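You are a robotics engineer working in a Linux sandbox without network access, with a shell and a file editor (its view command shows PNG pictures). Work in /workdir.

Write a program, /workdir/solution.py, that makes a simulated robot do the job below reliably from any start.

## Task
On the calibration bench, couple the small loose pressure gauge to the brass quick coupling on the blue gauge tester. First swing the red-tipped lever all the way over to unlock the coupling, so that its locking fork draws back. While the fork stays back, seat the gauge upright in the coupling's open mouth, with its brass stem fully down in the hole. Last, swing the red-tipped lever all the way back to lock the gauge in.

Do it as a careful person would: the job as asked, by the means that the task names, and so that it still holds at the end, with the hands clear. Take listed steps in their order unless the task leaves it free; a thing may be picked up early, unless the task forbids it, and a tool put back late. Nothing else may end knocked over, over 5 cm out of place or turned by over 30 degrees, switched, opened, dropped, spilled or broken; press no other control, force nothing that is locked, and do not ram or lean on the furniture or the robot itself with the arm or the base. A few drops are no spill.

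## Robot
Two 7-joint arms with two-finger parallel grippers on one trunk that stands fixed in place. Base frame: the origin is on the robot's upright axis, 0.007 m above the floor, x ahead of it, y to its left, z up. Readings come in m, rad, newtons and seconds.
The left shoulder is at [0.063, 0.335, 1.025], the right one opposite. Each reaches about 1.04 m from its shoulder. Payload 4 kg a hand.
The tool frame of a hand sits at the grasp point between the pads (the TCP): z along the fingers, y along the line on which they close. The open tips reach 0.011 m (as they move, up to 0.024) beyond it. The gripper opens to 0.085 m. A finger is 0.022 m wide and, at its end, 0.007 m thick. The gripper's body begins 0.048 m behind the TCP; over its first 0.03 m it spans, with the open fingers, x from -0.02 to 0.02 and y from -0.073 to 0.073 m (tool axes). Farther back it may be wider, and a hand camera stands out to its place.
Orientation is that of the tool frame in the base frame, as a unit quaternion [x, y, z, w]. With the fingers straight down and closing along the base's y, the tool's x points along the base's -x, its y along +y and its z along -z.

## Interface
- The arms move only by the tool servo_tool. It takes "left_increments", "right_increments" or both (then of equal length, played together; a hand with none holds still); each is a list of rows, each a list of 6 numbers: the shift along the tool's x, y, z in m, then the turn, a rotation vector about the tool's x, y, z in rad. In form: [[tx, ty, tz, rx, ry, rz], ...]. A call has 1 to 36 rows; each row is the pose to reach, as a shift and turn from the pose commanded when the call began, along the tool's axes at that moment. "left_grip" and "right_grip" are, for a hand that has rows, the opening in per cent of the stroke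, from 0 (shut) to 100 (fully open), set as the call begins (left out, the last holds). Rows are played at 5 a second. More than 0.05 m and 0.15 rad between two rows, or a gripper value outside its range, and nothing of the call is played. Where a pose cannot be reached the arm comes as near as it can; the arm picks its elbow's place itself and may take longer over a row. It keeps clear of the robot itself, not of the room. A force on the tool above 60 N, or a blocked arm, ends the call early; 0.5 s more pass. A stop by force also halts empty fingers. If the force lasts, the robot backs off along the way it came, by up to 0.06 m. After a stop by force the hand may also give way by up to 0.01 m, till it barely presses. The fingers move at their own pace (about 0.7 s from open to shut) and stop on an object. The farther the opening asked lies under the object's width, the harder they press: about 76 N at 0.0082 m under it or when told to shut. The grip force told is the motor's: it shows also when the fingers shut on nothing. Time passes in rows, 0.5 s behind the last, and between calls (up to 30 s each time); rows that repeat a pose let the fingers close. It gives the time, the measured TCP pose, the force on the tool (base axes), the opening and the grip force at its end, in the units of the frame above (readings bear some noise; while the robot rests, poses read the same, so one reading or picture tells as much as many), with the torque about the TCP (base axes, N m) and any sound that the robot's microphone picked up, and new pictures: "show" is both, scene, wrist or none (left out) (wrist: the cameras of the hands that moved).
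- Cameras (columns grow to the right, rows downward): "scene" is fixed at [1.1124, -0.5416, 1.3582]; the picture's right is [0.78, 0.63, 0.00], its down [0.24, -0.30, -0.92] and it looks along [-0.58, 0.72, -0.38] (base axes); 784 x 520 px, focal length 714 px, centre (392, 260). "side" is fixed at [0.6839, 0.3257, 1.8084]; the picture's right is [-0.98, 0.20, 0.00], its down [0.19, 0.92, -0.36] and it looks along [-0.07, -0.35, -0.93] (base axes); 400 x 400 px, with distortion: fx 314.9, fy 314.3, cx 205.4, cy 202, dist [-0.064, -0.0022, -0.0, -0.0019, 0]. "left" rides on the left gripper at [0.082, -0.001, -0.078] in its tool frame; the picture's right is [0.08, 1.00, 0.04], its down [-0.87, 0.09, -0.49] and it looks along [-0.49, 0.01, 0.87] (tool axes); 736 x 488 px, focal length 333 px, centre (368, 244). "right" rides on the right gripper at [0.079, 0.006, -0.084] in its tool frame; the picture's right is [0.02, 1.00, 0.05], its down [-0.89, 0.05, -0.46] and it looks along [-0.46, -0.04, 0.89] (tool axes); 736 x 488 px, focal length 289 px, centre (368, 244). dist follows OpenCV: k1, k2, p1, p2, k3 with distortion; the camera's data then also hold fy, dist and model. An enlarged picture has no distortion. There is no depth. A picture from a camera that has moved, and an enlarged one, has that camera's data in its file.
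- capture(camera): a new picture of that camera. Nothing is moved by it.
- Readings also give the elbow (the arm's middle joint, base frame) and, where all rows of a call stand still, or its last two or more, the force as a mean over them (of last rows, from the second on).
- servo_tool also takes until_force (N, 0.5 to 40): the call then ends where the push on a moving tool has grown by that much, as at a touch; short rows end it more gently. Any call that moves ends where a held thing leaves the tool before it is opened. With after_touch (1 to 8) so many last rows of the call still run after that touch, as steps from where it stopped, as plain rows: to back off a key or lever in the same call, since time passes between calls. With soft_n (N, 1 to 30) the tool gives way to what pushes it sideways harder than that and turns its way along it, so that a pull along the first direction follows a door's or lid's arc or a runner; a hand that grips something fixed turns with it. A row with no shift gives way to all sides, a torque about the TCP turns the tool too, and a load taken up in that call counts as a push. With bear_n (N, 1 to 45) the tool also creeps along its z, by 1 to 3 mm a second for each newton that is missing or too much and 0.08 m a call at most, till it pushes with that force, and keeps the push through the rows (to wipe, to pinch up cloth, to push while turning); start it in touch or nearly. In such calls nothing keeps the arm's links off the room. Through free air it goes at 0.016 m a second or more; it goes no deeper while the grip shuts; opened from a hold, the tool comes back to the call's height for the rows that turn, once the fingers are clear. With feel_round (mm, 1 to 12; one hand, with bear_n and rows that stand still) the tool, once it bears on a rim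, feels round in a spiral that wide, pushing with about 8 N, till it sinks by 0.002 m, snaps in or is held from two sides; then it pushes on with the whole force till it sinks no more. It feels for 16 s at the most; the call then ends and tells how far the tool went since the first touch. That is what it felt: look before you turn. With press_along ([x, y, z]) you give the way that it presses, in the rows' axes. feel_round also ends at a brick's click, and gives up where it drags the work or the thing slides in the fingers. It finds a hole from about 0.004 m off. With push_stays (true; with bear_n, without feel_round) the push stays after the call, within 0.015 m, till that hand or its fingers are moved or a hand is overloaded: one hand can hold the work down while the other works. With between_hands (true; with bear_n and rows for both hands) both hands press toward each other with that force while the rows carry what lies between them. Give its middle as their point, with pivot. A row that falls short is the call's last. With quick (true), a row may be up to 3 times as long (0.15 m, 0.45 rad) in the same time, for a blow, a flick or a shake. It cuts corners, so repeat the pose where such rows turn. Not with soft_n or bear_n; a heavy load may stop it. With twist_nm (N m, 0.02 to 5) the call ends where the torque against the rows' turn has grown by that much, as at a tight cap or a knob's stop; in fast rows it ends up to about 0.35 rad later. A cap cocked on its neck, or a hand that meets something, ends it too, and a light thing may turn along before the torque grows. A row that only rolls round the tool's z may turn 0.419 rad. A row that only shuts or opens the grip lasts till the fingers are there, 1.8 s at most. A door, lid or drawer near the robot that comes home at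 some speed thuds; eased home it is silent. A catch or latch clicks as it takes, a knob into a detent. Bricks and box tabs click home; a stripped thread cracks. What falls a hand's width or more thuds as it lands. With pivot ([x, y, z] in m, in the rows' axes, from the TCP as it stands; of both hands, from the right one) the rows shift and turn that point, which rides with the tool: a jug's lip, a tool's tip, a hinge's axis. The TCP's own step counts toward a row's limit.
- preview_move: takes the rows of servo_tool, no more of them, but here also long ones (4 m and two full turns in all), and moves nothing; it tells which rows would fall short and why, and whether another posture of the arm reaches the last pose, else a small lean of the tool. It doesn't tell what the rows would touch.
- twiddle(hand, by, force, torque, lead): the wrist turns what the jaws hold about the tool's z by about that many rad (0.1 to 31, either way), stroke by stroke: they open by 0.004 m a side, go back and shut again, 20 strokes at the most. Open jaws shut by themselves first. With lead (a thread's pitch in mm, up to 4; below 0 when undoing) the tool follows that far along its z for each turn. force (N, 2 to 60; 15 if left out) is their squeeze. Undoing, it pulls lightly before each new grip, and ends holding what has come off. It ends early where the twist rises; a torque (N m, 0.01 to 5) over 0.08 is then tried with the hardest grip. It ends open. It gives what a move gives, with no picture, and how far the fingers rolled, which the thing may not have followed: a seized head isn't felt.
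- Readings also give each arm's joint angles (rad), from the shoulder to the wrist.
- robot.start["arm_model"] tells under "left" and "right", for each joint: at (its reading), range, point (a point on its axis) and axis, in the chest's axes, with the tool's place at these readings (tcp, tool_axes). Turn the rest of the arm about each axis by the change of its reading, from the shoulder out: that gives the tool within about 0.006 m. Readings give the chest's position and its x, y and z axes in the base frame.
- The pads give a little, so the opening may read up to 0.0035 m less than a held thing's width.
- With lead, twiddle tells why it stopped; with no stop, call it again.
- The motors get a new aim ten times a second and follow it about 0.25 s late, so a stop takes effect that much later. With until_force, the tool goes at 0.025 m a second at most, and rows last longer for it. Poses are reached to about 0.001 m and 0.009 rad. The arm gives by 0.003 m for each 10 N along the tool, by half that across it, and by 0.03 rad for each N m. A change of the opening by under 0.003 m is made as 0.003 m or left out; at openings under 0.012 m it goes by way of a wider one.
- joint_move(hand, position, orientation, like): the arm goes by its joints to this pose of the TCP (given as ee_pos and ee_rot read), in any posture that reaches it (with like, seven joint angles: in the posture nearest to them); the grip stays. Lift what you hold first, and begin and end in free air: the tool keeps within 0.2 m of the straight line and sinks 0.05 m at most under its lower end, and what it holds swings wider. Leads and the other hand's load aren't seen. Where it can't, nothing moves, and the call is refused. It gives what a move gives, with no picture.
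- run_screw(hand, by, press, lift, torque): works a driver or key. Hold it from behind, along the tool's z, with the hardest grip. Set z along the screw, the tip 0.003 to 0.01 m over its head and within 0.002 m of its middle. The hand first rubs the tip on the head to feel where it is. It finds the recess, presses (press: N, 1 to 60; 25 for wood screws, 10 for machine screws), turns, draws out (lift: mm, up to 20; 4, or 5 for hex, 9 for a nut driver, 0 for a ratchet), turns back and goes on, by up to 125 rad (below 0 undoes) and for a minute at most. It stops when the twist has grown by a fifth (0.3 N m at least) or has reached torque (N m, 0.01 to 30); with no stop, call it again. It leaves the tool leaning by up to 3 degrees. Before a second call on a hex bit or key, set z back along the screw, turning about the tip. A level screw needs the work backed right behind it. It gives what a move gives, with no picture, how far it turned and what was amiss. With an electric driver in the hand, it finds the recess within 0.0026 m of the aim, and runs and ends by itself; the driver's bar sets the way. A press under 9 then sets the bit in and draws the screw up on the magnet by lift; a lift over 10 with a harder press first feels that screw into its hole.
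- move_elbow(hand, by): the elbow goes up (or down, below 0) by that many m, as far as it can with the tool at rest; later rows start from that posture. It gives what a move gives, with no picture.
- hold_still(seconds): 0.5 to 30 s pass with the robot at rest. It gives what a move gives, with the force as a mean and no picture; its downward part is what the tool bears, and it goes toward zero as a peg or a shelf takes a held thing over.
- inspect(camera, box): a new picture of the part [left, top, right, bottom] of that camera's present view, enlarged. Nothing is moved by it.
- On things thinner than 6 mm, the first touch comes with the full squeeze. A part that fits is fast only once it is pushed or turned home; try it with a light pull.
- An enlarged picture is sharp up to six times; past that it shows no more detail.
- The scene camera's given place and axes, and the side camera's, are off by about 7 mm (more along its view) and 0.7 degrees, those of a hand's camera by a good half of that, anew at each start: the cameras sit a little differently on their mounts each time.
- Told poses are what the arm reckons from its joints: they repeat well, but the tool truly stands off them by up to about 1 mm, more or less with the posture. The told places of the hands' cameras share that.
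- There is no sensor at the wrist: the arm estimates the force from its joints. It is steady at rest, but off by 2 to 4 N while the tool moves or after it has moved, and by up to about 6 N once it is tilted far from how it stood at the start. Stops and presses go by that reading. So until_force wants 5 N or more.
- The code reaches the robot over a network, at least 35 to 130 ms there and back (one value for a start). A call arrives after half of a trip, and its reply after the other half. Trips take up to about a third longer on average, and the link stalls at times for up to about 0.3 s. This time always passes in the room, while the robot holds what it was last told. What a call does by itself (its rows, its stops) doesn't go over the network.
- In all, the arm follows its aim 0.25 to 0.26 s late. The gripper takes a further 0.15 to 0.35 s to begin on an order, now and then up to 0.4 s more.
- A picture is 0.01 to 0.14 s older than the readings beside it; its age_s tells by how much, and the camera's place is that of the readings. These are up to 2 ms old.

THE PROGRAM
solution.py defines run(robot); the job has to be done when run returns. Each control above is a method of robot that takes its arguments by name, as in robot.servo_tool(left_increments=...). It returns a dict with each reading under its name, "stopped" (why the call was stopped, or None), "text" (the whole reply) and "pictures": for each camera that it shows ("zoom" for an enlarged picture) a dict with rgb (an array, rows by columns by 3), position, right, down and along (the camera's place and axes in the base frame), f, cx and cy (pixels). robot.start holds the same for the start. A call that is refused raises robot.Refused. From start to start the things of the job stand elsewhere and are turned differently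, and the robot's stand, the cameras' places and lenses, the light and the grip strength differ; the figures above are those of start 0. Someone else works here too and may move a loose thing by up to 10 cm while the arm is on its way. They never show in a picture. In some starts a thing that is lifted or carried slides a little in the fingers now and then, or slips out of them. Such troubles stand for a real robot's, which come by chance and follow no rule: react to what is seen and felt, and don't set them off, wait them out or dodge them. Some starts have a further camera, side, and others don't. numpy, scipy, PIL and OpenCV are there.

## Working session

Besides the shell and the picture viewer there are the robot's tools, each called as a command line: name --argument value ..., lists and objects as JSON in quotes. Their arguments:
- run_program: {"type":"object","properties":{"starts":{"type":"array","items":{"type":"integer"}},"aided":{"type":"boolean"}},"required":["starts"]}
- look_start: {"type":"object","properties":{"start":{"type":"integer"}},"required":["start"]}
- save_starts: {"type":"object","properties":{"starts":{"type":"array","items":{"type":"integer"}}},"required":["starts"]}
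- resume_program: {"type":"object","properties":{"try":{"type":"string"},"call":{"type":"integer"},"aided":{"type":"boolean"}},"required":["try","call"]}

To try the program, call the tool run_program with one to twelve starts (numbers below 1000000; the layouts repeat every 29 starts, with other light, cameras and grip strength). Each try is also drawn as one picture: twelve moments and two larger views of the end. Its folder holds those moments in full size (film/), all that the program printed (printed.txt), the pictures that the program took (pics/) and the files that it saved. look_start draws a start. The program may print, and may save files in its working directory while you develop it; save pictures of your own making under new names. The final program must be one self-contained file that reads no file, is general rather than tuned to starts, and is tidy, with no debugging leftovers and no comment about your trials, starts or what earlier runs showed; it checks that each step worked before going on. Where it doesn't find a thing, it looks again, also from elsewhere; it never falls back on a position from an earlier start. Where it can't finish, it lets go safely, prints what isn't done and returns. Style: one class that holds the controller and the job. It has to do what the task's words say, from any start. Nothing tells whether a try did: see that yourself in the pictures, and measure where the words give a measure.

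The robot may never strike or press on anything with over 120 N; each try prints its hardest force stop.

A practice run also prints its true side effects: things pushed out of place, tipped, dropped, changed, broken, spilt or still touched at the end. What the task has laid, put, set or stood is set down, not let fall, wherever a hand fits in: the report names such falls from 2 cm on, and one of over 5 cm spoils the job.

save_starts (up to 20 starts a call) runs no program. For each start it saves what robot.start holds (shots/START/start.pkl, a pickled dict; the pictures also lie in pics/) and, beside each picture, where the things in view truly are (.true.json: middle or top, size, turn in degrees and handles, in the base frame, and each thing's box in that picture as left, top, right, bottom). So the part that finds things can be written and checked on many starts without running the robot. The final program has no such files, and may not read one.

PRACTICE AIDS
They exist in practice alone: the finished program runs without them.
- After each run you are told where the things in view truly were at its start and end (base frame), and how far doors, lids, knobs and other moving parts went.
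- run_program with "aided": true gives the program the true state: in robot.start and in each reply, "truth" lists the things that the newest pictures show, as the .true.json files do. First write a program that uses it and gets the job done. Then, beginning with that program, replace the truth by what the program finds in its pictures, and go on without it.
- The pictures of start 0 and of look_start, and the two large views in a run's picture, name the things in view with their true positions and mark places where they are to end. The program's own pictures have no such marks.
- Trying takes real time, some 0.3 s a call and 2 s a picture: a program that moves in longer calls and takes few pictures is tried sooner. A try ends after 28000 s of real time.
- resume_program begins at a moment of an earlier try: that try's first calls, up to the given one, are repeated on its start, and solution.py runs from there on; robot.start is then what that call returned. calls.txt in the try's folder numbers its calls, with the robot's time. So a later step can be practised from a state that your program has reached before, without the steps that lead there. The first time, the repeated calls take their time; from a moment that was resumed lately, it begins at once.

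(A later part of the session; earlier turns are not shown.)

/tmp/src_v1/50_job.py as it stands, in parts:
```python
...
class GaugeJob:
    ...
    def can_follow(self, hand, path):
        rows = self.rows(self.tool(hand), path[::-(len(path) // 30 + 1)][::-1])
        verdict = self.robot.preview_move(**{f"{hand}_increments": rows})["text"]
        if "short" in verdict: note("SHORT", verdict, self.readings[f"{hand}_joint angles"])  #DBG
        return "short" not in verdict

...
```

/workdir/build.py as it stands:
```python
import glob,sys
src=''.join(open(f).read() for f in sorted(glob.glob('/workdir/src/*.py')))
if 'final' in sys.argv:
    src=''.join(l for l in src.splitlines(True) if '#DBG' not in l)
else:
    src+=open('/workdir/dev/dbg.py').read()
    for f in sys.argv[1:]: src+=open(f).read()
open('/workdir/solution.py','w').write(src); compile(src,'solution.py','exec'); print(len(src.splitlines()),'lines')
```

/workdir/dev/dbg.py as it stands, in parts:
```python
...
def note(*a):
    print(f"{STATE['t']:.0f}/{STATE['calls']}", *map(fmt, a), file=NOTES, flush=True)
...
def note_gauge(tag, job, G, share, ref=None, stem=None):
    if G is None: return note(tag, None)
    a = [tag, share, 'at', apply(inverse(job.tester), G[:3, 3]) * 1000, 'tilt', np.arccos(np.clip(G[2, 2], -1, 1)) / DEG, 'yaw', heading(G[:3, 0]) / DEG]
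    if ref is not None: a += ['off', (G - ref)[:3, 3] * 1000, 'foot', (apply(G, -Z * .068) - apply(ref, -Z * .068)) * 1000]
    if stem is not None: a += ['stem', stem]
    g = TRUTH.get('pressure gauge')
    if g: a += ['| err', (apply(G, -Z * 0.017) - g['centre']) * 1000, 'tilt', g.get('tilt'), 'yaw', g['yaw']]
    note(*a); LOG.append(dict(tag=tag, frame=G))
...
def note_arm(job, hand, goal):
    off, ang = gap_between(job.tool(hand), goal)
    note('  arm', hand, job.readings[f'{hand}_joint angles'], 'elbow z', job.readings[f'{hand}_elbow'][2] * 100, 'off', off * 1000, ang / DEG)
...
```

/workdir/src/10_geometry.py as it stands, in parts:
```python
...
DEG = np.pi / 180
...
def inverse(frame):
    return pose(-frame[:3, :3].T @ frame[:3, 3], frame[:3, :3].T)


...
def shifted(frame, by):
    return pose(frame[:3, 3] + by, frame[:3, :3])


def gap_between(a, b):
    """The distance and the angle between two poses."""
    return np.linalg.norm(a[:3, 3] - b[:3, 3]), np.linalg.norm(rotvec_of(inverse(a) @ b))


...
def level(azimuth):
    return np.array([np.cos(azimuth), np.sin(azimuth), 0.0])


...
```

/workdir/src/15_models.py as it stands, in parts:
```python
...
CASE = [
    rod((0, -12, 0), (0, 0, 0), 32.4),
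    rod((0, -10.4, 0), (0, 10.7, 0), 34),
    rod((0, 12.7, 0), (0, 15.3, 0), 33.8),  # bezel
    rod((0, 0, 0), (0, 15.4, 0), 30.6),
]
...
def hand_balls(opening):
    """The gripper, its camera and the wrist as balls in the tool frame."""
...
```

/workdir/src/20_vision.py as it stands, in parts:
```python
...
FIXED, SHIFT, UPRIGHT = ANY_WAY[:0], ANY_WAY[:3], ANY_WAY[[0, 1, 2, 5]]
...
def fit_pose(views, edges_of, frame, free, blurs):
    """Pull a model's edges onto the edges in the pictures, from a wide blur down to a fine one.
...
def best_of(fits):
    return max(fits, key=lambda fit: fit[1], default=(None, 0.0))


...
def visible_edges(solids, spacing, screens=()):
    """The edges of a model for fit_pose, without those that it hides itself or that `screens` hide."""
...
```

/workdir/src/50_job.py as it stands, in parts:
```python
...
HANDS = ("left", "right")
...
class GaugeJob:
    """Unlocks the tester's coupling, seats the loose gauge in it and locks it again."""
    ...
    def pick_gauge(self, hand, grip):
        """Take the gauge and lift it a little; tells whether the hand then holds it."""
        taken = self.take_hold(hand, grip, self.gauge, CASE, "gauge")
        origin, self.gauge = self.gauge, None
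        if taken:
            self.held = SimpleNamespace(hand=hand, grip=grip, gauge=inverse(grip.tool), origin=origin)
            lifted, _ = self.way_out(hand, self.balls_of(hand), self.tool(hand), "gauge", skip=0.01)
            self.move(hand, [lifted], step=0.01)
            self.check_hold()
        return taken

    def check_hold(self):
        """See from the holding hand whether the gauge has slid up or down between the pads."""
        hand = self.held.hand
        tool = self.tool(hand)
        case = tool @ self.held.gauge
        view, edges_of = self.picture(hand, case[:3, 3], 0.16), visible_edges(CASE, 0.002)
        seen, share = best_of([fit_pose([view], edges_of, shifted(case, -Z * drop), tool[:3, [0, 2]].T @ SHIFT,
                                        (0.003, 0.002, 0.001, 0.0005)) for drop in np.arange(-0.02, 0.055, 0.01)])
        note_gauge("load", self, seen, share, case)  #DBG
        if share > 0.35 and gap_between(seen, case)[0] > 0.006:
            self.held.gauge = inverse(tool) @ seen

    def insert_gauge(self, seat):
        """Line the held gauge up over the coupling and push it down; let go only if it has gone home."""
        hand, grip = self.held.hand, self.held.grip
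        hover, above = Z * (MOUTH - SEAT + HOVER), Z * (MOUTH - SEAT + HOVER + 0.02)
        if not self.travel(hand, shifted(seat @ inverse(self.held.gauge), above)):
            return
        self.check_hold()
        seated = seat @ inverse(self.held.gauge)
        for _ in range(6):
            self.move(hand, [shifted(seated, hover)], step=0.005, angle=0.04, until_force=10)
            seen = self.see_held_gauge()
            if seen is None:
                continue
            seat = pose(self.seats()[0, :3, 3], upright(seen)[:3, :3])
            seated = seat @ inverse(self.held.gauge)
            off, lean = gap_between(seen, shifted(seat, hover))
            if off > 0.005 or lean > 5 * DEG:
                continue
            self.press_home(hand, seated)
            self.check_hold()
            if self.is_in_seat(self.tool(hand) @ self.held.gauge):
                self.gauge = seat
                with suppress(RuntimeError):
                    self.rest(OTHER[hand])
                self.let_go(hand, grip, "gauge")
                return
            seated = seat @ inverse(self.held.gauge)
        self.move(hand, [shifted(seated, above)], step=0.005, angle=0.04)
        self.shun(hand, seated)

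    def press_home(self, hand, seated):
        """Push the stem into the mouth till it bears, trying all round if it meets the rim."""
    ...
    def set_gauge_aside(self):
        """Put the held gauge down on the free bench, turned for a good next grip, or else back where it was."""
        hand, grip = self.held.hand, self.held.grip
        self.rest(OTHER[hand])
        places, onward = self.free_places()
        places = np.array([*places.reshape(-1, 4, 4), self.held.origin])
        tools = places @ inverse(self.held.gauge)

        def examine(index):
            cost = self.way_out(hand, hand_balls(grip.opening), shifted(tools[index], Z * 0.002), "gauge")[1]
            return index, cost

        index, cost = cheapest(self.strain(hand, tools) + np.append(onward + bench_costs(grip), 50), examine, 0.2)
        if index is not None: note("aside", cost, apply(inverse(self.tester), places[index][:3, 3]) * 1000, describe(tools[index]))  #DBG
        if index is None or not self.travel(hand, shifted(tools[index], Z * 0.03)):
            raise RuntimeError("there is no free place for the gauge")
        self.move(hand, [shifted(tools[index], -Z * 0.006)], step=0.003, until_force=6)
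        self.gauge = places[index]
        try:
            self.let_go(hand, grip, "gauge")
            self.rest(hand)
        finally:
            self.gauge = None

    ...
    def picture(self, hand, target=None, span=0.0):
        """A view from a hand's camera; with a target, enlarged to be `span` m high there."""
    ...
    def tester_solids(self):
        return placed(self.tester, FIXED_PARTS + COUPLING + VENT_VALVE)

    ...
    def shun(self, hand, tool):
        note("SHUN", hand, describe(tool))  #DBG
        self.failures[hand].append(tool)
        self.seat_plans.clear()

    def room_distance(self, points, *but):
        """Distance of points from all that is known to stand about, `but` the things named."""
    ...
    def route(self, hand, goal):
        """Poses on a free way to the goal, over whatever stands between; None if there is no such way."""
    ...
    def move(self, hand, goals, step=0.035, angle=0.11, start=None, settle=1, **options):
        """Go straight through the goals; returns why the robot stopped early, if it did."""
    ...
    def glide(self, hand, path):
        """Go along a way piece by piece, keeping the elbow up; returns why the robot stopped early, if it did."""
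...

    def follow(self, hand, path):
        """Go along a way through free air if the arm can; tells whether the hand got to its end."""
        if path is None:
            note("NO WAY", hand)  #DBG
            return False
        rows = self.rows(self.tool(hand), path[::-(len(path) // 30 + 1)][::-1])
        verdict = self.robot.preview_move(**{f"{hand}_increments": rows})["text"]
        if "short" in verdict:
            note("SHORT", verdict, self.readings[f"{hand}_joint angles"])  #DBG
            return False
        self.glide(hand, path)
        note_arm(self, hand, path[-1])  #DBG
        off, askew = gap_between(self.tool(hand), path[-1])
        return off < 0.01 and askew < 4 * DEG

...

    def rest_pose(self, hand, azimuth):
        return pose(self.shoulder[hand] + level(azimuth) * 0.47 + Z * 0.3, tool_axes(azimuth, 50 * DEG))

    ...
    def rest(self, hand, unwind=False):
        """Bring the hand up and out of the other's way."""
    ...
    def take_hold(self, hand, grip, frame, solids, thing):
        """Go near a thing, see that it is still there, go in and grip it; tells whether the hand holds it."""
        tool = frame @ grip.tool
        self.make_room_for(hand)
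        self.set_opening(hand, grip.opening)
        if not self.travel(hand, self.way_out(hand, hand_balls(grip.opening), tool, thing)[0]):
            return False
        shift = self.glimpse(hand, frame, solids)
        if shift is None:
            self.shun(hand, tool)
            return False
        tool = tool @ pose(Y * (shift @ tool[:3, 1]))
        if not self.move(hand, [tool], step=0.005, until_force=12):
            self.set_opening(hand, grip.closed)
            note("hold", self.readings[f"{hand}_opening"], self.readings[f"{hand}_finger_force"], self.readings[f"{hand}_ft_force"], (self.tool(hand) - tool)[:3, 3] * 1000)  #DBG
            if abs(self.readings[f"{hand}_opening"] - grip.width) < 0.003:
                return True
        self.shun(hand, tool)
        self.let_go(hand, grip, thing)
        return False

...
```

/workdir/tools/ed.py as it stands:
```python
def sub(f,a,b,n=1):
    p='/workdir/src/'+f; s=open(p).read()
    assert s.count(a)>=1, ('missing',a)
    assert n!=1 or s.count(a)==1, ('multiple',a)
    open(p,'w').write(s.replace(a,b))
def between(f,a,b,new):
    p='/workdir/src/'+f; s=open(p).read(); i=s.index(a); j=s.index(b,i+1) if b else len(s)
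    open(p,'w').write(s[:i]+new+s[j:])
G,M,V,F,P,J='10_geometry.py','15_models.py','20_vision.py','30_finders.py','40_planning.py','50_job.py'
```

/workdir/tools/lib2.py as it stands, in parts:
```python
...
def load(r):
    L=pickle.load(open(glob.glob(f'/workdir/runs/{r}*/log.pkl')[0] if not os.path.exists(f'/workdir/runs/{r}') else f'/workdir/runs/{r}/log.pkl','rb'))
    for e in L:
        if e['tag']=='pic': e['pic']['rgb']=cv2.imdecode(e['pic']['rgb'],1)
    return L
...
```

```bash
cd /workdir/tools; cat > /tmp/e.py <<'EOF'
from ed import *
between(J,'''    def check_hold(self):''','''        note_gauge("load"''','''    def check_hold(self, *cameras):
        """See whether the gauge has slid up or down between the pads."""
        tool = self.tool(self.held.hand)
        case = tool @ self.held.gauge
        views = [self.picture(camera, case[:3, 3], 0.16) for camera in cameras]
        edges_of = visible_edges(CASE, 0.002, self.tester_solids())
        seen, share = best_of([fit_pose(views, edges_of, shifted(case, -Z * drop), tool[:3, [0, 2]].T @ SHIFT,
                                        (0.003, 0.002, 0.001, 0.0005)) for drop in np.arange(-0.02, 0.055, 0.01)])
''')
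sub(J,'''            self.move(hand, [lifted], step=0.01)
            self.check_hold()''','''            self.move(hand, [lifted], step=0.01)
            self.check_hold(hand)''')
sub(J,'''        if not self.travel(hand, shifted(seat @ inverse(self.held.gauge), above)):
            return
        self.check_hold()
''','''        seated = seat @ inverse(self.held.gauge)
        if not self.travel(hand, shifted(seated, above), seated):
            return
        self.check_hold(hand)
''')
sub(J,'''            self.press_home(hand, seated)
            self.check_hold()''','''            self.press_home(hand, seated)
            self.check_hold(*HANDS)''')
between(J,'''    def follow(self, hand, path):''','''    def rest_pose(''','''    def can_follow(self, hand, path):
        rows = self.rows(self.tool(hand), path[::-(len(path) // 30 + 1)][::-1])
        verdict = self.robot.preview_move(**{f"{hand}_increments": rows})["text"]
        if "short" in verdict: note("SHORT", len(path), verdict, self.readings[f"{hand}_joint angles"])  #DBG
        return "short" not in verdict

    def is_at(self, hand, goal):
        off, askew = gap_between(self.tool(hand), goal)
        return off < 0.008 and askew < 4 * DEG

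    def travel(self, hand, goal, *onward):
        """Go to a pose in free air, by way of the resting pose if need be.

        Tells whether the hand got there with an arm that can also reach the `onward` poses.
        """
        for detour in (False, True):
            if detour:
                self.rest(hand, unwind=True)
            path = self.route(hand, goal)
            if path is None: note("NO WAY", hand)  #DBG
            if path is not None and self.can_follow(hand, path):
                self.glide(hand, path)
                note_arm(self, hand, path[-1])  #DBG
                if self.is_at(hand, path[-1]) and (not onward or self.can_follow(hand, onward)):
                    return True
        self.shun(hand, goal)
        return False

''')
sub(J,'''hand_balls(grip.opening), tool, thing)[0]):
            return False''','''hand_balls(grip.opening), tool, thing)[0], tool):
            return False''')
sub(J,'''        if not self.move(hand, [tool], step=0.005, until_force=12):''','''        if not self.move(hand, [tool], step=0.005, until_force=12) and self.is_at(hand, tool):''')
sub(J,'''not self.travel(hand, shifted(tools[index], Z * 0.03)):''','''not self.travel(hand, shifted(tools[index], Z * 0.03), tools[index]):''')
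EOF
python3 - < /tmp/e.py; cd ..; grep -n "follow" src/*.py; python3 build.py; cat src/10_geometry.py src/40_planning.py
```

```text
src/50_job.py:126:        """Grip the lever, turn it to `end` or on to its stop, and let go; tells whether it followed."""
src/50_job.py:147:                break  # the lever no longer follows: it is at its stop
src/50_job.py:693:    def can_follow(self, hand, path):
src/50_job.py:713:            if path is not None and self.can_follow(hand, path):
src/50_job.py:716:                if self.is_at(hand, path[-1]) and (not onward or self.can_follow(hand, onward)):
1629 lines
from contextlib import suppress
from functools import cache
from types import SimpleNamespace

import cv2
import numpy as np
from scipy import ndimage
from scipy.spatial import cKDTree
from scipy.spatial.transform import Rotation

DEG = np.pi / 180
X, Y, Z = np.eye(3)


# ---------------------------------------------------------------- poses (4 x 4 matrices)

def unit(v):
    return v / np.maximum(np.linalg.norm(v, axis=-1, keepdims=True), 1e-12)


def pose(place=(0, 0, 0), axes=np.eye(3)):
    matrix = np.eye(4)
    matrix[:3, :3], matrix[:3, 3] = axes, place
    return matrix


def turn(rotvec):
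    return Rotation.from_rotvec(rotvec).as_matrix()


def rotvec_of(axes):
    return Rotation.from_matrix(axes[:3, :3]).as_rotvec()


def inverse(frame):
    return pose(-frame[:3, :3].T @ frame[:3, 3], frame[:3, :3].T)


def apply(frame, points):
    return np.asarray(points) @ frame[:3, :3].T + frame[:3, 3]


def shifted(frame, by):
    return pose(frame[:3, 3] + by, frame[:3, :3])


def gap_between(a, b):
    """The distance and the angle between two poses."""
    return np.linalg.norm(a[:3, 3] - b[:3, 3]), np.linalg.norm(rotvec_of(inverse(a) @ b))


def heading(v):
    return np.arctan2(v[1], v[0])


def level(azimuth):
    return np.array([np.cos(azimuth), np.sin(azimuth), 0.0])


def tool_axes(azimuth, tilt):
    """Tool axes with the camera on top and the fingers `tilt` up from straight down."""
    x = level(azimuth) * np.cos(tilt) + Z * np.sin(tilt)
    z = level(azimuth) * np.sin(tilt) - Z * np.cos(tilt)
    return np.column_stack([x, np.cross(z, x), z])


def steps_along(start, goals, step, angle):
    """Poses at most `step` and `angle` apart, on straight lines through the goals."""
    poses = []
    for goal in goals:
        far, wide = gap_between(start, goal)
        count = int(max(far / step, wide / angle)) + 1
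        shift, spin = goal[:3, 3] - start[:3, 3], rotvec_of(inverse(start) @ goal)
        poses += [pose(start[:3, 3] + shift * part, start[:3, :3] @ turn(spin * part))
                  for part in np.arange(1, count + 1) / count]
        start = goal
    return poses


# ---------------------------------------------------------------- solids (sizes given in mm)

def box(x, y, z):
    low, high = np.array([sorted(x), sorted(y), sorted(z)]).T / 1000
    return SimpleNamespace(round=False, frame=pose((low + high) / 2), half=(high - low) / 2)


def rod(a, b, radius):
    a, b = np.array(a) / 1000, np.array(b) / 1000
    z = unit(b - a)
    x = unit(np.cross(Y if abs(z[1]) < 0.9 else Z, z))
    frame = pose((a + b) / 2, np.column_stack([x, np.cross(z, x), z]))
    return SimpleNamespace(round=True, frame=frame,
                           half=np.array([radius / 1000, np.linalg.norm(b - a) / 2]))


def placed(frame, solids):
    return [SimpleNamespace(round=s.round, frame=frame @ s.frame, half=s.half) for s in solids]


def distance_to(solids, points):
    """Signed distance of each point from the nearest of the solids."""
    flat = np.reshape(points, (-1, 3)).T
    nearest = np.full(flat.shape[1], np.inf)
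    for solid in solids:
        local = np.abs(solid.frame[:3, :3].T @ (flat - solid.frame[:3, 3:]))
        if solid.round:
            local = np.array([np.sqrt(local[0] ** 2 + local[1] ** 2), local[2]])
        local -= solid.half[:, None]
        outside = np.sqrt((np.maximum(local, 0) ** 2).sum(0))
        nearest = np.minimum(nearest, outside + np.minimum(local.max(0), 0))
    return nearest.reshape(np.shape(points)[:-1])


def along_line(a, b, spacing):
    """Points on a line and their tangents, one row of six each."""
    count = int(np.linalg.norm(b - a) / spacing + 0.5)
    points = a + np.outer((np.arange(count) + 0.5) / max(count, 1), b - a)
    return np.hstack([points, np.tile(unit(b - a), (count, 1))])


def outline(solids, eye, spacing):
    """Points and tangents on the edges and contours that solids have when seen from `eye`."""
    found = []
    for solid in solids:
        parts = []
        if solid.round:
            radius, half = solid.half
            angle = np.linspace(0, 2 * np.pi, int(2 * np.pi * radius / spacing) + 4, endpoint=False)
            ring = np.column_stack([np.cos(angle), np.sin(angle), 0 * angle])
            parts += [np.hstack([ring * radius + Z * end, np.cross(Z, ring)]) for end in {half, -half}]
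            local = apply(inverse(solid.frame), eye)
            spread = np.arccos(min(1.0, radius / max(np.hypot(*local[:2]), 1e-9)))
            for side in (-spread, spread):
                middle = level(heading(local) + side) * radius
                parts.append(along_line(middle - Z * half, middle + Z * half, spacing))
        else:
            for axis in range(3):
                for signs in ((0, 1, 1), (0, 1, -1), (0, -1, 1), (0, -1, -1)):
                    middle, reach = np.roll(signs, axis) * solid.half, np.eye(3)[axis] * solid.half
                    parts.append(along_line(middle - reach, middle + reach, spacing))
        found.append(move_edges(solid.frame, np.vstack(parts)))
    return np.vstack(found)


def move_edges(frame, edges):
    return np.hstack([apply(frame, edges[:, :3]), edges[:, 3:] @ frame[:3, :3].T])


def in_sight(points, eye, solids):
    """Which of the points no solid hides from `eye`."""
    rays = eye - points
    lengths = np.linalg.norm(rays, axis=1, keepdims=True)
    travel = np.minimum(np.geomspace(0.0008, 0.45, 30), lengths - 0.05)
    probes = points[:, None] + travel[..., None] * (rays / lengths)[:, None]
    return distance_to(solids, probes).min(1) > -0.0002


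# ---------------------------------------------------------------- choosing grips and postures

def grip_on(place, closing, pointing, short, width, cost, squeeze=0.005):
    """A way to hold a thing: the tool in the thing's frame, with the TCP `short` of `place`."""
    axes = np.column_stack([np.cross(closing, pointing), closing, pointing])
    return SimpleNamespace(tool=pose(place - pointing * short, axes), cost=cost, width=width,
                           opening=round(width + 0.016, 3), closed=width - squeeze)


def gauge_grips():
    """Grips on the case, by its two faces or across its rim, that leave the stem free."""
    grips = []
    for side, swing in grid_of((1, -1), np.arange(-180, 180, 10) * DEG):
        grips += [grip_on(0 * X, Y * side, turn(Y * swing) @ -Z, short, CASE_DEPTH, cost)
                  for short, cost in ((0.005, 0.0), (0.018, 1.2))]
        pointing = turn(X * swing) @ -Z
        near_edge = -Y * np.sign(pointing[1]) * 0.007
        depths = [(0 * X, 0.002, 1.1), (0 * X, 0.007 + 0.008 * pointing[1] ** 2, 1.5), (near_edge, 0.005, 3.0)]
        for slant in np.arange(-60, 61, 15) * DEG:
            spin = turn(Y * slant)
            grips += [grip_on(place, spin @ X * side, spin @ pointing, short, 2 * CASE_RADIUS, cost + 2 * slant ** 2)
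                      for place, short, cost in depths]
    return [grip for grip in grips
            if distance_to(STEM, apply(grip.tool, hand_balls(grip.opening)[:, :3])).min() > 0.01]


def bench_costs(grip):
    """For each way in which the gauge rests, the cost of how near this grip comes to the bench."""
    balls = move_balls(grip.tool, hand_balls(grip.opening))
    return tightness(np.array([(apply(rest, balls[:, :3])[:, 2] - balls[:, 3]).min() for rest in RESTS]))


def lever_grips():
    """Grips on the lever's red tip."""
    return [grip_on(Z * TIP_RADIUS, turn(Z * spin) @ -Y, turn(Z * spin) @ turn(Y * swing) @ -Z, short,
                    TIP_WIDTH, 0.5 * spin ** 2 + 60 * short, squeeze=TIP_WIDTH)
            for spin, swing, short in grid_of(np.arange(-90, 91, 15) * DEG, np.arange(-100, 101, 10) * DEG,
                                              (0.006, 0.013))]


def raised_elbow(wrist):
    """The elbow's highest place for a place of the wrist, both counted from the shoulder."""
    reach, out = np.linalg.norm(wrist, axis=-1, keepdims=True), unit(wrist)
    part = (UPPER_ARM ** 2 - FOREARM ** 2 + reach ** 2) / (2 * reach)
    return out * part + unit(Z - out * out[..., 2:]) * np.sqrt(np.maximum(UPPER_ARM ** 2 - part ** 2, 0))


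def arm_strain(shoulder, tools):
    """How awkward tool poses are for an arm with its elbow up; infinite where out of reach."""
    pointing = tools[..., :3, 2]
    wrist = tools[..., :3, 3] - pointing * WRIST - shoulder
    reach, forearm = np.linalg.norm(wrist, axis=-1), unit(wrist - raised_elbow(wrist))
    straight = (forearm * pointing).sum(-1, keepdims=True)
    top = np.cross(forearm, unit(np.cross(Z, wrist)))
    top = top - (forearm + pointing) * (top * pointing).sum(-1, keepdims=True) / np.maximum(1 + straight, 1e-6)
    bend = np.arccos(np.clip(straight[..., 0], -1, 1))
    roll = np.arccos(np.clip((top * tools[..., :3, 0]).sum(-1), -1, 1))
    spread = np.hypot(wrist[..., 0], wrist[..., 1])
    strain = ((np.maximum(np.abs(reach - 0.52) - 0.1, 0) / 0.06) ** 2 + (np.maximum(0.3 - spread, 0) / 0.1) ** 2
              + (bend / 1.3) ** 4 + (roll / 1.2) ** 2)
    possible = (reach > 0.32) & (reach < 0.71) & (spread > 0.17) & (wrist[..., 0] > 0.05) & (bend < 1.9) & (roll < 2.7)
    return np.where(possible, strain, np.inf)


def within_reach(shoulder, tool):
    """The tool pose, shifted if its wrist would be too near to the shoulder or too far from it."""
    wrist = apply(tool, -Z * WRIST) - shoulder
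    return shifted(tool, unit(wrist) * np.clip(np.linalg.norm(wrist), 0.32, 0.71) - wrist)


def tightness(clearance, ample=0.015):
    """The cost of passing something this closely."""
    return np.where(clearance > 0.0015, np.maximum(ample / np.maximum(clearance, 1e-4) - 1, 0), np.inf)


def cheapest(bounds, examine, slack=0.0):
    """The result and cost of the best option, to within `slack`.

    `bounds` are the costs known beforehand; examine(index) gives a result and a further cost.
    """
    best, least = None, np.inf
    for index in np.argsort(bounds):
        if bounds[index] + slack >= least:
            break
        result, extra = examine(index)
        if bounds[index] + extra < least:
            best, least = result, bounds[index] + extra
    return best, least
```

```bash
cd /workdir; cat dev/drop.py; cat > /tmp/a.py <<'EOF'
import glob,pickle,numpy as np
from types import SimpleNamespace
n=0
for f in sorted(glob.glob('/workdir/runs/0*/log.pkl')):
    try: L=pickle.load(open(f,'rb'))
    except Exception as e: continue
    P=[e for e in L if isinstance(e,dict) and e.get('tag')=='pic' and 'held' in e and e.get('truth',{}).get('pressure gauge')]
    if not P: continue
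    c0=np.array(P[0]['truth']['pressure gauge']['centre']); n+=1
    for e in P:
        if e['held'] is not None: break
        c=np.array(e['truth']['pressure gauge']['centre'])
        if np.linalg.norm(c-c0)>0.004: print(f.split('/')[3],e['call'],(c-c0).round(3)); break
print(n)
EOF
python3 /tmp/a.py
```

```text
# ---- forced drop: tip the gauge a little and let it fall from a small height
_check_hold = GaugeJob.check_hold
DROP = {'done': False}
def check_hold(self):
    if not DROP['done']:
        DROP['done'] = True; hand = self.held.hand
        rng = np.random.default_rng(int(self.lens['left']['f'] * 100))
        T = self.tool(hand); R = turn(T[:3, 2] * rng.choice([-1, 1]) * rng.uniform(10, 25) * DEG)
        self.move(hand, [pose(T[:3, 3], R @ T[:3, :3])])
        note('FORCED DROP')
        self.move(hand, [self.tool(hand)], settle=6, **{f'{hand}_grip': min(100., 100 * (self.held.grip.width + 0.004) / 0.085)})
    _check_hold(self)
GaugeJob.check_hold = check_hold
_find = GaugeJob.find_gauge
def find_gauge(self):
    if TRUTH['pressure gauge']['centre'][2] < 0.7: raise RuntimeError('on the floor')
    _find(self)
GaugeJob.find_gauge = find_gauge
013_start17 88 [-0.054  0.203  0.   ]
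014_start4 93 [-0.77  -0.064 -0.847]
014_start5 91 [-0.091  0.015  0.   ]
020_start5 113 [-0.111  0.095  0.   ]
024_start11 112 [-0.436 -0.002 -0.841]
024_start20 114 [-0.109 -0.497 -0.889]
024_start28 110 [-0.017 -0.04  -0.039]
024_start30 114 [ 0.199  0.005 -0.039]
024_start31 114 [-0.108 -0.235 -0.039]
024_start32 124 [-0.041  0.14  -0.039]
024_start36 109 [-1.088 -0.143 -0.889]
027_start27 130 [-0.079  0.05  -0.001]
027_start33 114 [ 0.042  0.057 -0.039]
027_start37 121 [ 0.069 -0.013 -0.039]
027_start43 122 [ 0.138 -0.077 -0.033]
68
```

```bash
cd /workdir; sed -i 's/def check_hold(self):/def check_hold(self, *cams):/; s/    _check_hold(self)$/    _check_hold(self, *cams)/' dev/drop.py; cat > dev/moved.py <<'EOF'

# ---- pretend that the gauge was moved after it was located
_plan_pick = GaugeJob.plan_pick
MOVED = {'done': False}
def plan_pick(self):
    if not MOVED['done']:
        MOVED['done'] = True
        rng = np.random.default_rng(int(self.lens['left']['f'] * 100))
        for _ in range(200):
            G = shifted(self.gauge, level(rng.uniform(0, 6.3)) * rng.choice([0.012, 0.03, 0.06, 0.1]))
            if self.room_distance(G[None, :3, 3], 'gauge')[0] > 0.06: break
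        note('FAKE MOVE', (G - self.gauge)[:3, 3] * 1000)
        self.gauge = G; self.last_seen = G[:3, 3]
    return _plan_pick(self)
GaugeJob.plan_pick = plan_pick
EOF
python3 build.py dev/moved.py
```

```text
1644 lines
```

run_program --starts '[206,207,210,211,212,213,214,215]' --aided true

```text
start 206: the program ran to its end; ended at 631 s after 338 calls; force stops 0; side effects: none; picture: runs/031_start206/film.png
truly, at the start (base frame, m): gauge comparator port lock middle [0.791, 0.083, 0.938], turned to 80.0 degrees (shut 0.0, open 80.0); pressure gauge middle [0.643, 0.063, 0.898], turned -79.0 degrees; gauge comparator test port top [0.819, 0.141, 0.947], turned -86.0 degrees; gauge comparator screw pump middle [0.558, 0.222, 0.989], turned to -0.0 degrees (shut 0.0, open 3600.0); temperature probe middle [0.672, -0.181, 0.925], turned -86.0 degrees; temperature probe middle [0.678, -0.251, 0.925], turned -86.0 degrees; temperature probe middle [0.683, -0.32, 0.925], turned -86.0 degrees
truly, at the end (base frame, m): gauge comparator port lock middle [0.791, 0.083, 0.938], turned to 80.0 degrees (shut 0.0, open 80.0); pressure gauge middle [0.819, 0.14, 0.998], turned 64.0 degrees; gauge comparator test port top [0.819, 0.141, 0.947], turned -86.0 degrees; temperature probe middle [0.683, -0.32, 0.925], turned -86.0 degrees; temperature probe middle [0.678, -0.251, 0.925], turned -86.0 degrees; gauge comparator screw pump middle [0.558, 0.222, 0.989], turned to -0.0 degrees (shut 0.0, open 3600.0); temperature probe middle [0.672, -0.181, 0.925], turned -86.0 degrees
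truly, parts that move: gauge comparator port lock turns from 0 (shut) to 80 (open) degrees: 80 at the start, -0 to 80 on the way, 80 at the end; gauge comparator screw pump turns from 0 (shut) to 3600 (open) degrees: -0 at the start, -0 to -0 on the way, -0 at the end; gauge comparator vent valve turns from 0 (shut) to 90 (open) degrees: 0 at the start, 0 to 0 on the way, 0 at the end; dry block calibrator power switch turns from 0 (shut) to 56 (open) degrees: -0 at the start, -0 to -0 on the way, -0 at the end; dry block calibrator heat knob turns from 0 (shut) to 120 (open) degrees: 0 at the start, 0 to 0 on the way, 0 at the end; gauge comparator locking fork slides from 0 (shut) to 18 (open) mm: 18 at the start, -0 to 18 on the way, 18 at the end; calibration bench gauges drawer slides from 0 (shut) to 326 (open) mm: 0 at the start, 0 to 0 on the way, 0 at the end; calibration bench sensors drawer slides from 0 (shut) to 326 (open) mm: 0 at the start, 0 to 0 on the way, 0 at the end

start 207: the program ran to its end; ended at 536 s after 292 calls; force stops 0; side effects: none; picture: runs/031_start207/film.png
truly, at the start (base frame, m): gauge comparator port lock middle [0.887, 0.018, 0.944], turned to 80.0 degrees (shut 0.0, open 80.0); pressure gauge middle [0.847, -0.135, 0.905], turned -41.0 degrees; gauge comparator test port top [0.914, 0.077, 0.954], turned -84.0 degrees; gauge comparator screw pump middle [0.651, 0.151, 0.996], turned to -0.0 degrees (shut 0.0, open 3600.0); temperature probe middle [0.761, -0.315, 0.932], turned -96.0 degrees; temperature probe middle [0.805, -0.229, 0.932], turned -86.0 degrees; gauge comparator vent valve middle [0.778, 0.275, 0.922], turned to 0.0 degrees (shut 0.0, open 90.0); temperature probe middle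 [0.768, -0.387, 0.932], turned -75.0 degrees
truly, at the end (base frame, m): gauge comparator port lock middle [0.887, 0.018, 0.944], turned to 80.0 degrees (shut 0.0, open 80.0); pressure gauge middle [0.914, 0.076, 1.005], turned -13.0 degrees; gauge comparator test port top [0.914, 0.077, 0.954], turned -84.0 degrees; temperature probe middle [0.768, -0.387, 0.932], turned -75.0 degrees; temperature probe middle [0.761, -0.315, 0.932], turned -96.0 degrees
truly, parts that move: gauge comparator port lock turns from 0 (shut) to 80 (open) degrees: 80 at the start, -0 to 80 on the way, 80 at the end; gauge comparator screw pump turns from 0 (shut) to 3600 (open) degrees: -0 at the start, -0 to -0 on the way, -0 at the end; gauge comparator vent valve turns from 0 (shut) to 90 (open) degrees: 0 at the start, 0 to 0 on the way, 0 at the end; dry block calibrator power switch turns from 0 (shut) to 56 (open) degrees: -0 at the start, -0 to -0 on the way, -0 at the end; gauge comparator locking fork slides from 0 (shut) to 18 (open) mm: 18 at the start, -0 to 18 on the way, 18 at the end; dry block calibrator heat knob turns from 0 (shut) to 120 (open) degrees: 0 at the start, 0 to 0 on the way, 0 at the end; calibration bench gauges drawer slides from 0 (shut) to 326 (open) mm: 61 at the start, 61 to 61 on the way, 61 at the end; calibration bench sensors drawer slides from 0 (shut) to 326 (open) mm: 0 at the start, 0 to 0 on the way, 0 at the end

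start 210: the program ran to its end; ended at 449 s after 231 calls; force stops 0; side effects: none; picture: runs/031_start210/film.png
truly, at the start (base frame, m): gauge comparator port lock middle [0.798, 0.006, 0.937], turned to 80.0 degrees (shut 0.0, open 80.0); pressure gauge middle [0.591, -0.195, 0.897], turned 124.0 degrees; gauge comparator test port top [0.827, 0.064, 0.946], turned -86.0 degrees; gauge comparator screw pump middle [0.566, 0.146, 0.988], turned to -0.0 degrees (shut 0.0, open 3600.0); temperature probe middle [0.685, -0.225, 0.924], turned -47.0 degrees
truly, at the end (base frame, m): gauge comparator port lock middle [0.798, 0.006, 0.937], turned to 80.0 degrees (shut 0.0, open 80.0); pressure gauge middle [0.827, 0.064, 0.997], turned 164.0 degrees; gauge comparator test port top [0.827, 0.064, 0.946], turned -86.0 degrees; temperature probe middle [0.687, -0.397, 0.924], turned -86.0 degrees; temperature probe middle [0.701, -0.329, 0.924], turned -114.0 degrees; temperature probe middle [0.685, -0.225, 0.924], turned -47.0 degrees
truly, parts that move: gauge comparator port lock turns from 0 (shut) to 80 (open) degrees: 80 at the start, -0 to 80 on the way, 80 at the end; gauge comparator screw pump turns from 0 (shut) to 3600 (open) degrees: -0 at the start, -0 to -0 on the way, -0 at the end; gauge comparator vent valve turns from 0 (shut) to 90 (open) degrees: 0 at the start, 0 to 0 on the way, 0 at the end; dry block calibrator power switch turns from 0 (shut) to 56 (open) degrees: -0 at the start, -0 to -0 on the way, -0 at the end; dry block calibrator heat knob turns from 0 (shut) to 120 (open) degrees: 0 at the start, 0 to 0 on the way, 0 at the end; gauge comparator locking fork slides from 0 (shut) to 18 (open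) mm: 18 at the start, -0 to 18 on the way, 18 at the end; calibration bench gauges drawer slides from 0 (shut) to 326 (open) mm: 0 at the start, 0 to 0 on the way, 0 at the end; calibration bench adaptors drawer slides from 0 (shut) to 326 (open) mm: 46.4 at the start, 46.4 to 46.4 on the way, 46.4 at the end

start 211: the program ran to its end; ended at 475 s after 247 calls; force stops 0; side effects: none; picture: runs/031_start211/film.png
truly, at the start (base frame, m): gauge comparator port lock middle [0.86, 0.025, 0.94], turned to 80.0 degrees (shut 0.0, open 80.0); pressure gauge middle [0.732, -0.092, 0.9], turned 22.0 degrees; gauge comparator test port top [0.894, 0.08, 0.949], turned -91.0 degrees; temperature probe middle [0.709, -0.177, 0.927], turned -61.0 degrees; temperature probe middle [0.696, -0.298, 0.927], turned -106.0 degrees; gauge comparator screw pump middle [0.64, 0.184, 0.991], turned to -0.0 degrees (shut 0.0, open 3600.0); temperature probe middle [0.723, -0.402, 0.927], turned -70.0 degrees
truly, at the end (base frame, m): gauge comparator port lock middle [0.86, 0.025, 0.94], turned to 80.0 degrees (shut 0.0, open 80.0); pressure gauge middle [0.893, 0.079, 1.0], turned 48.0 degrees; gauge comparator test port top [0.894, 0.08, 0.949], turned -91.0 degrees; temperature probe middle [0.723, -0.402, 0.927], turned -70.0 degrees; temperature probe middle [0.696, -0.298, 0.927], turned -106.0 degrees; gauge comparator screw pump middle [0.64, 0.184, 0.991], turned to -0.0 degrees (shut 0.0, open 3600.0)
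truly, parts that move: gauge comparator port lock turns from 0 (shut) to 80 (open) degrees: 80 at the start, 0 to 80 on the way, 80 at the end; gauge comparator screw pump turns from 0 (shut) to 3600 (open) degrees: -0 at the start, -0 to -0 on the way, -0 at the end; dry block calibrator power switch turns from 0 (shut) to 56 (open) degrees: -0 at the start, -0 to -0 on the way, -0 at the end; dry block calibrator heat knob turns from 0 (shut) to 120 (open) degrees: 0 at the start, 0 to 0 on the way, 0 at the end; gauge comparator locking fork slides from 0 (shut) to 18 (open) mm: 18 at the start, 0 to 18 on the way, 18 at the end; calibration bench gauges drawer slides from 0 (shut) to 326 (open) mm: 54.6 at the start, 54.6 to 54.6 on the way, 54.6 at the end; gauge comparator vent valve turns from 0 (shut) to 90 (open) degrees: 0 at the start, 0 to 0 on the way, 0 at the end; calibration bench sensors drawer slides from 0 (shut) to 326 (open) mm: 0 at the start, 0 to 0 on the way, 0 at the end

start 212: the program ran to its end; ended at 498 s after 259 calls; force stops 0; side effects: none; picture: runs/031_start212/film.png
truly, at the start (base frame, m): gauge comparator port lock middle [0.821, 0.033, 0.944], turned to 80.0 degrees (shut 0.0, open 80.0); pressure gauge middle [0.631, 0.04, 0.904], turned 38.0 degrees; gauge comparator test port top [0.848, 0.092, 0.953], turned -84.0 degrees; gauge comparator screw pump middle [0.585, 0.167, 0.995], turned to -0.0 degrees (shut 0.0, open 3600.0); temperature probe middle [0.709, -0.233, 0.931], turned -84.0 degrees
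truly, at the end (base frame, m): gauge comparator port lock middle [0.821, 0.033, 0.944], turned to 80.0 degrees (shut 0.0, open 80.0); pressure gauge middle [0.848, 0.091, 1.004], turned 25.0 degrees; gauge comparator test port top [0.848, 0.092, 0.953], turned -84.0 degrees; temperature probe middle [0.722, -0.373, 0.931], turned -84.0 degrees; temperature probe middle [0.715, -0.303, 0.931], turned -84.0 degrees; temperature probe middle [0.709, -0.233, 0.931], turned -84.0 degrees; gauge comparator screw pump middle [0.585, 0.167, 0.995], turned to -0.0 degrees (shut 0.0, open 3600.0)
truly, parts that move: gauge comparator port lock turns from 0 (shut) to 80 (open) degrees: 80 at the start, -0 to 80 on the way, 80 at the end; gauge comparator screw pump turns from 0 (shut) to 3600 (open) degrees: -0 at the start, -0 to -0 on the way, -0 at the end; gauge comparator vent valve turns from 0 (shut) to 90 (open) degrees: 0 at the start, 0 to 0 on the way, 0 at the end; dry block calibrator power switch turns from 0 (shut) to 56 (open) degrees: -0 at the start, -0 to -0 on the way, -0 at the end; dry block calibrator heat knob turns from 0 (shut) to 120 (open) degrees: 0 at the start, 0 to 0 on the way, 0 at the end; gauge comparator locking fork slides from 0 (shut) to 18 (open) mm: 18 at the start, -0 to 18 on the way, 18 at the end; calibration bench gauges drawer slides from 0 (shut) to 326 (open) mm: 0 at the start, 0 to 0 on the way, 0 at the end; calibration bench sensors drawer slides from 0 (shut) to 326 (open) mm: 0 at the start, 0 to 0 on the way, 0 at the end

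start 213: the program ran to its end; ended at 399 s after 217 calls; force stops 0; side effects: gauge is still touched; picture: runs/031_start213/film.png
truly, at the start (base frame, m): gauge comparator port lock middle [0.816, -0.02, 0.95], turned to 80.0 degrees (shut 0.0, open 80.0); pressure gauge middle [0.657, -0.069, 0.91], turned -4.0 degrees; gauge comparator test port top [0.853, 0.034, 0.959], turned -94.0 degrees; temperature probe middle [0.659, -0.262, 0.937], turned -94.0 degrees; gauge comparator screw pump middle [0.606, 0.153, 1.001], turned to -0.0 degrees (shut 0.0, open 3600.0); temperature probe middle [0.653, -0.332, 0.937], turned -94.0 degrees; temperature probe middle [0.648, -0.402, 0.937], turned -94.0 degrees; dry block calibrator power switch middle [0.779, -0.3, 0.909], turned to -0.0 degrees (shut 0.0, open 56.0)
truly, at the end (base frame, m): gauge comparator port lock middle [0.848, -0.022, 0.977], turned to 0.0 degrees (shut 0.0, open 80.0); pressure gauge middle [0.847, 0.036, 1.027], turned -25.0 degrees; gauge comparator test port top [0.853, 0.034, 0.959], turned -94.0 degrees; gauge comparator locking fork middle [0.855, 0.064, 0.969], slid to 0.0 (shut 0.0, open 0.018); gauge comparator vent valve middle [0.753, 0.252, 0.927], turned to 0.0 degrees (shut 0.0, open 90.0); gauge comparator screw pump middle [0.606, 0.153, 1.001], turned to -0.0 degrees (shut 0.0, open 3600.0); temperature probe middle [0.659, -0.262, 0.937], turned -94.0 degrees; temperature probe middle [0.648, -0.402, 0.937], turned -94.0 degrees; dry block calibrator power switch middle [0.779, -0.3, 0.909], turned to -0.0 degrees (shut 0.0, open 56.0); temperature probe middle [0.653, -0.332, 0.937], turned -94.0 degrees; calibration bench gauges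 drawer middle [0.746, -0.108, 0.727], slid to 0.0 (shut 0.0, open 0.326); dry block calibrator heat knob middle [0.778, -0.364, 0.911], turned to 0.0 degrees (shut 0.0, open 120.0)
truly, parts that move: gauge comparator port lock turns from 0 (shut) to 80 (open) degrees: 80 at the start, -0 to 80 on the way, 0 at the end; gauge comparator screw pump turns from 0 (shut) to 3600 (open) degrees: -0 at the start, -0 to -0 on the way, -0 at the end; dry block calibrator power switch turns from 0 (shut) to 56 (open) degrees: -0 at the start, -0 to -0 on the way, -0 at the end; dry block calibrator heat knob turns from 0 (shut) to 120 (open) degrees: 0 at the start, 0 to 0 on the way, 0 at the end; gauge comparator locking fork slides from 0 (shut) to 18 (open) mm: 18 at the start, -0 to 18 on the way, 0 at the end; gauge comparator vent valve turns from 0 (shut) to 90 (open) degrees: 0 at the start, 0 to 0 on the way, 0 at the end; calibration bench gauges drawer slides from 0 (shut) to 326 (open) mm: 0 at the start, 0 to 0 on the way, 0 at the end; calibration bench sensors drawer slides from 0 (shut) to 326 (open) mm: 0 at the start, 0 to 0 on the way, 0 at the end
Not done: seating the gauge, locking the gauge in (there is no free place for the gauge).
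Not done: drawing the hands back.

start 214: the program ran to its end; ended at 435 s after 235 calls; force stops 0; side effects: none; picture: runs/031_start214/film.png
truly, at the start (base frame, m): gauge comparator port lock middle [0.775, 0.052, 0.938], turned to 80.0 degrees (shut 0.0, open 80.0); pressure gauge middle [0.612, -0.091, 0.899], turned -178.0 degrees; gauge comparator test port top [0.804, 0.11, 0.948], turned -87.0 degrees; gauge comparator screw pump middle [0.544, 0.194, 0.99], turned to -0.0 degrees (shut 0.0, open 3600.0); gauge comparator vent valve middle [0.676, 0.312, 0.916], turned to 0.0 degrees (shut 0.0, open 90.0); temperature probe middle [0.653, -0.21, 0.926], turned -87.0 degrees; temperature probe middle [0.657, -0.28, 0.926], turned -87.0 degrees; temperature probe middle [0.661, -0.35, 0.926], turned -87.0 degrees; gauge comparator locking fork middle [0.804, 0.122, 0.958], slid to 0.018 (shut 0.0, open 0.018)
truly, at the end (base frame, m): gauge comparator port lock middle [0.775, 0.052, 0.938], turned to 80.0 degrees (shut 0.0, open 80.0); pressure gauge middle [0.804, 0.11, 0.999], turned 163.0 degrees; gauge comparator test port top [0.804, 0.11, 0.948], turned -87.0 degrees; temperature probe middle [0.661, -0.35, 0.926], turned -87.0 degrees; temperature probe middle [0.657, -0.28, 0.926], turned -87.0 degrees; temperature probe middle [0.653, -0.21, 0.926], turned -87.0 degrees; gauge comparator screw pump middle [0.544, 0.194, 0.99], turned to -0.0 degrees (shut 0.0, open 3600.0)
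truly, parts that move: gauge comparator port lock turns from 0 (shut) to 80 (open) degrees: 80 at the start, 0 to 80 on the way, 80 at the end; gauge comparator screw pump turns from 0 (shut) to 3600 (open) degrees: -0 at the start, -0 to -0 on the way, -0 at the end; gauge comparator vent valve turns from 0 (shut) to 90 (open) degrees: 0 at the start, 0 to 0 on the way, 0 at the end; gauge comparator locking fork slides from 0 (shut) to 18 (open) mm: 18 at the start, 0 to 18 on the way, 18 at the end; dry block calibrator power switch turns from 0 (shut) to 56 (open) degrees: -0 at the start, -0 to -0 on the way, -0 at the end; dry block calibrator heat knob turns from 0 (shut) to 120 (open) degrees: 0 at the start, 0 to 0 on the way, 0 at the end; calibration bench gauges drawer slides from 0 (shut) to 326 (open) mm: 0 at the start, 0 to 0 on the way, 0 at the end; calibration bench sensors drawer slides from 0 (shut) to 326 (open) mm: 0 at the start, 0 to 0 on the way, 0 at the end

start 215: the program ran to its end; ended at 513 s after 253 calls; force stops 0; side effects: none; picture: runs/031_start215/film.png
truly, at the start (base frame, m): gauge comparator port lock middle [0.802, 0.116, 0.947], turned to 80.0 degrees (shut 0.0, open 80.0); pressure gauge middle [0.782, -0.116, 0.907], turned 107.0 degrees; gauge comparator test port top [0.828, 0.175, 0.956], turned -84.0 degrees; gauge comparator screw pump middle [0.564, 0.247, 0.998], turned to -0.0 degrees (shut 0.0, open 3600.0); temperature probe middle [0.667, -0.194, 0.934], turned -40.0 degrees; temperature probe middle [0.712, -0.121, 0.934], turned -59.0 degrees; gauge comparator vent valve middle [0.69, 0.371, 0.924], turned to 0.0 degrees (shut 0.0, open 90.0); temperature probe middle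 [0.708, -0.291, 0.934], turned -84.0 degrees
truly, at the end (base frame, m): gauge comparator port lock middle [0.802, 0.116, 0.947], turned to 80.0 degrees (shut 0.0, open 80.0); pressure gauge middle [0.827, 0.176, 1.007], turned 176.0 degrees; gauge comparator test port top [0.828, 0.175, 0.956], turned -84.0 degrees; temperature probe middle [0.708, -0.291, 0.934], turned -84.0 degrees; gauge comparator screw pump middle [0.564, 0.247, 0.998], turned to -0.0 degrees (shut 0.0, open 3600.0); temperature probe middle [0.667, -0.194, 0.934], turned -40.0 degrees
truly, parts that move: gauge comparator port lock turns from 0 (shut) to 80 (open) degrees: 80 at the start, -0 to 80 on the way, 80 at the end; gauge comparator screw pump turns from 0 (shut) to 3600 (open) degrees: -0 at the start, -0 to -0 on the way, -0 at the end; gauge comparator vent valve turns from 0 (shut) to 90 (open) degrees: 0 at the start, 0 to 0 on the way, 0 at the end; dry block calibrator power switch turns from 0 (shut) to 56 (open) degrees: -0 at the start, -0 to -0 on the way, -0 at the end; dry block calibrator heat knob turns from 0 (shut) to 120 (open) degrees: 0 at the start, 0 to 0 on the way, 0 at the end; gauge comparator locking fork slides from 0 (shut) to 18 (open) mm: 18 at the start, -0 to 18 on the way, 18 at the end; calibration bench gauges drawer slides from 0 (shut) to 326 (open) mm: 0 at the start, 0 to 0 on the way, 0 at the end; calibration bench sensors drawer slides from 0 (shut) to 326 (open) mm: 45.4 at the start, 45.4 to 45.4 on the way, 45.4 at the end
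```

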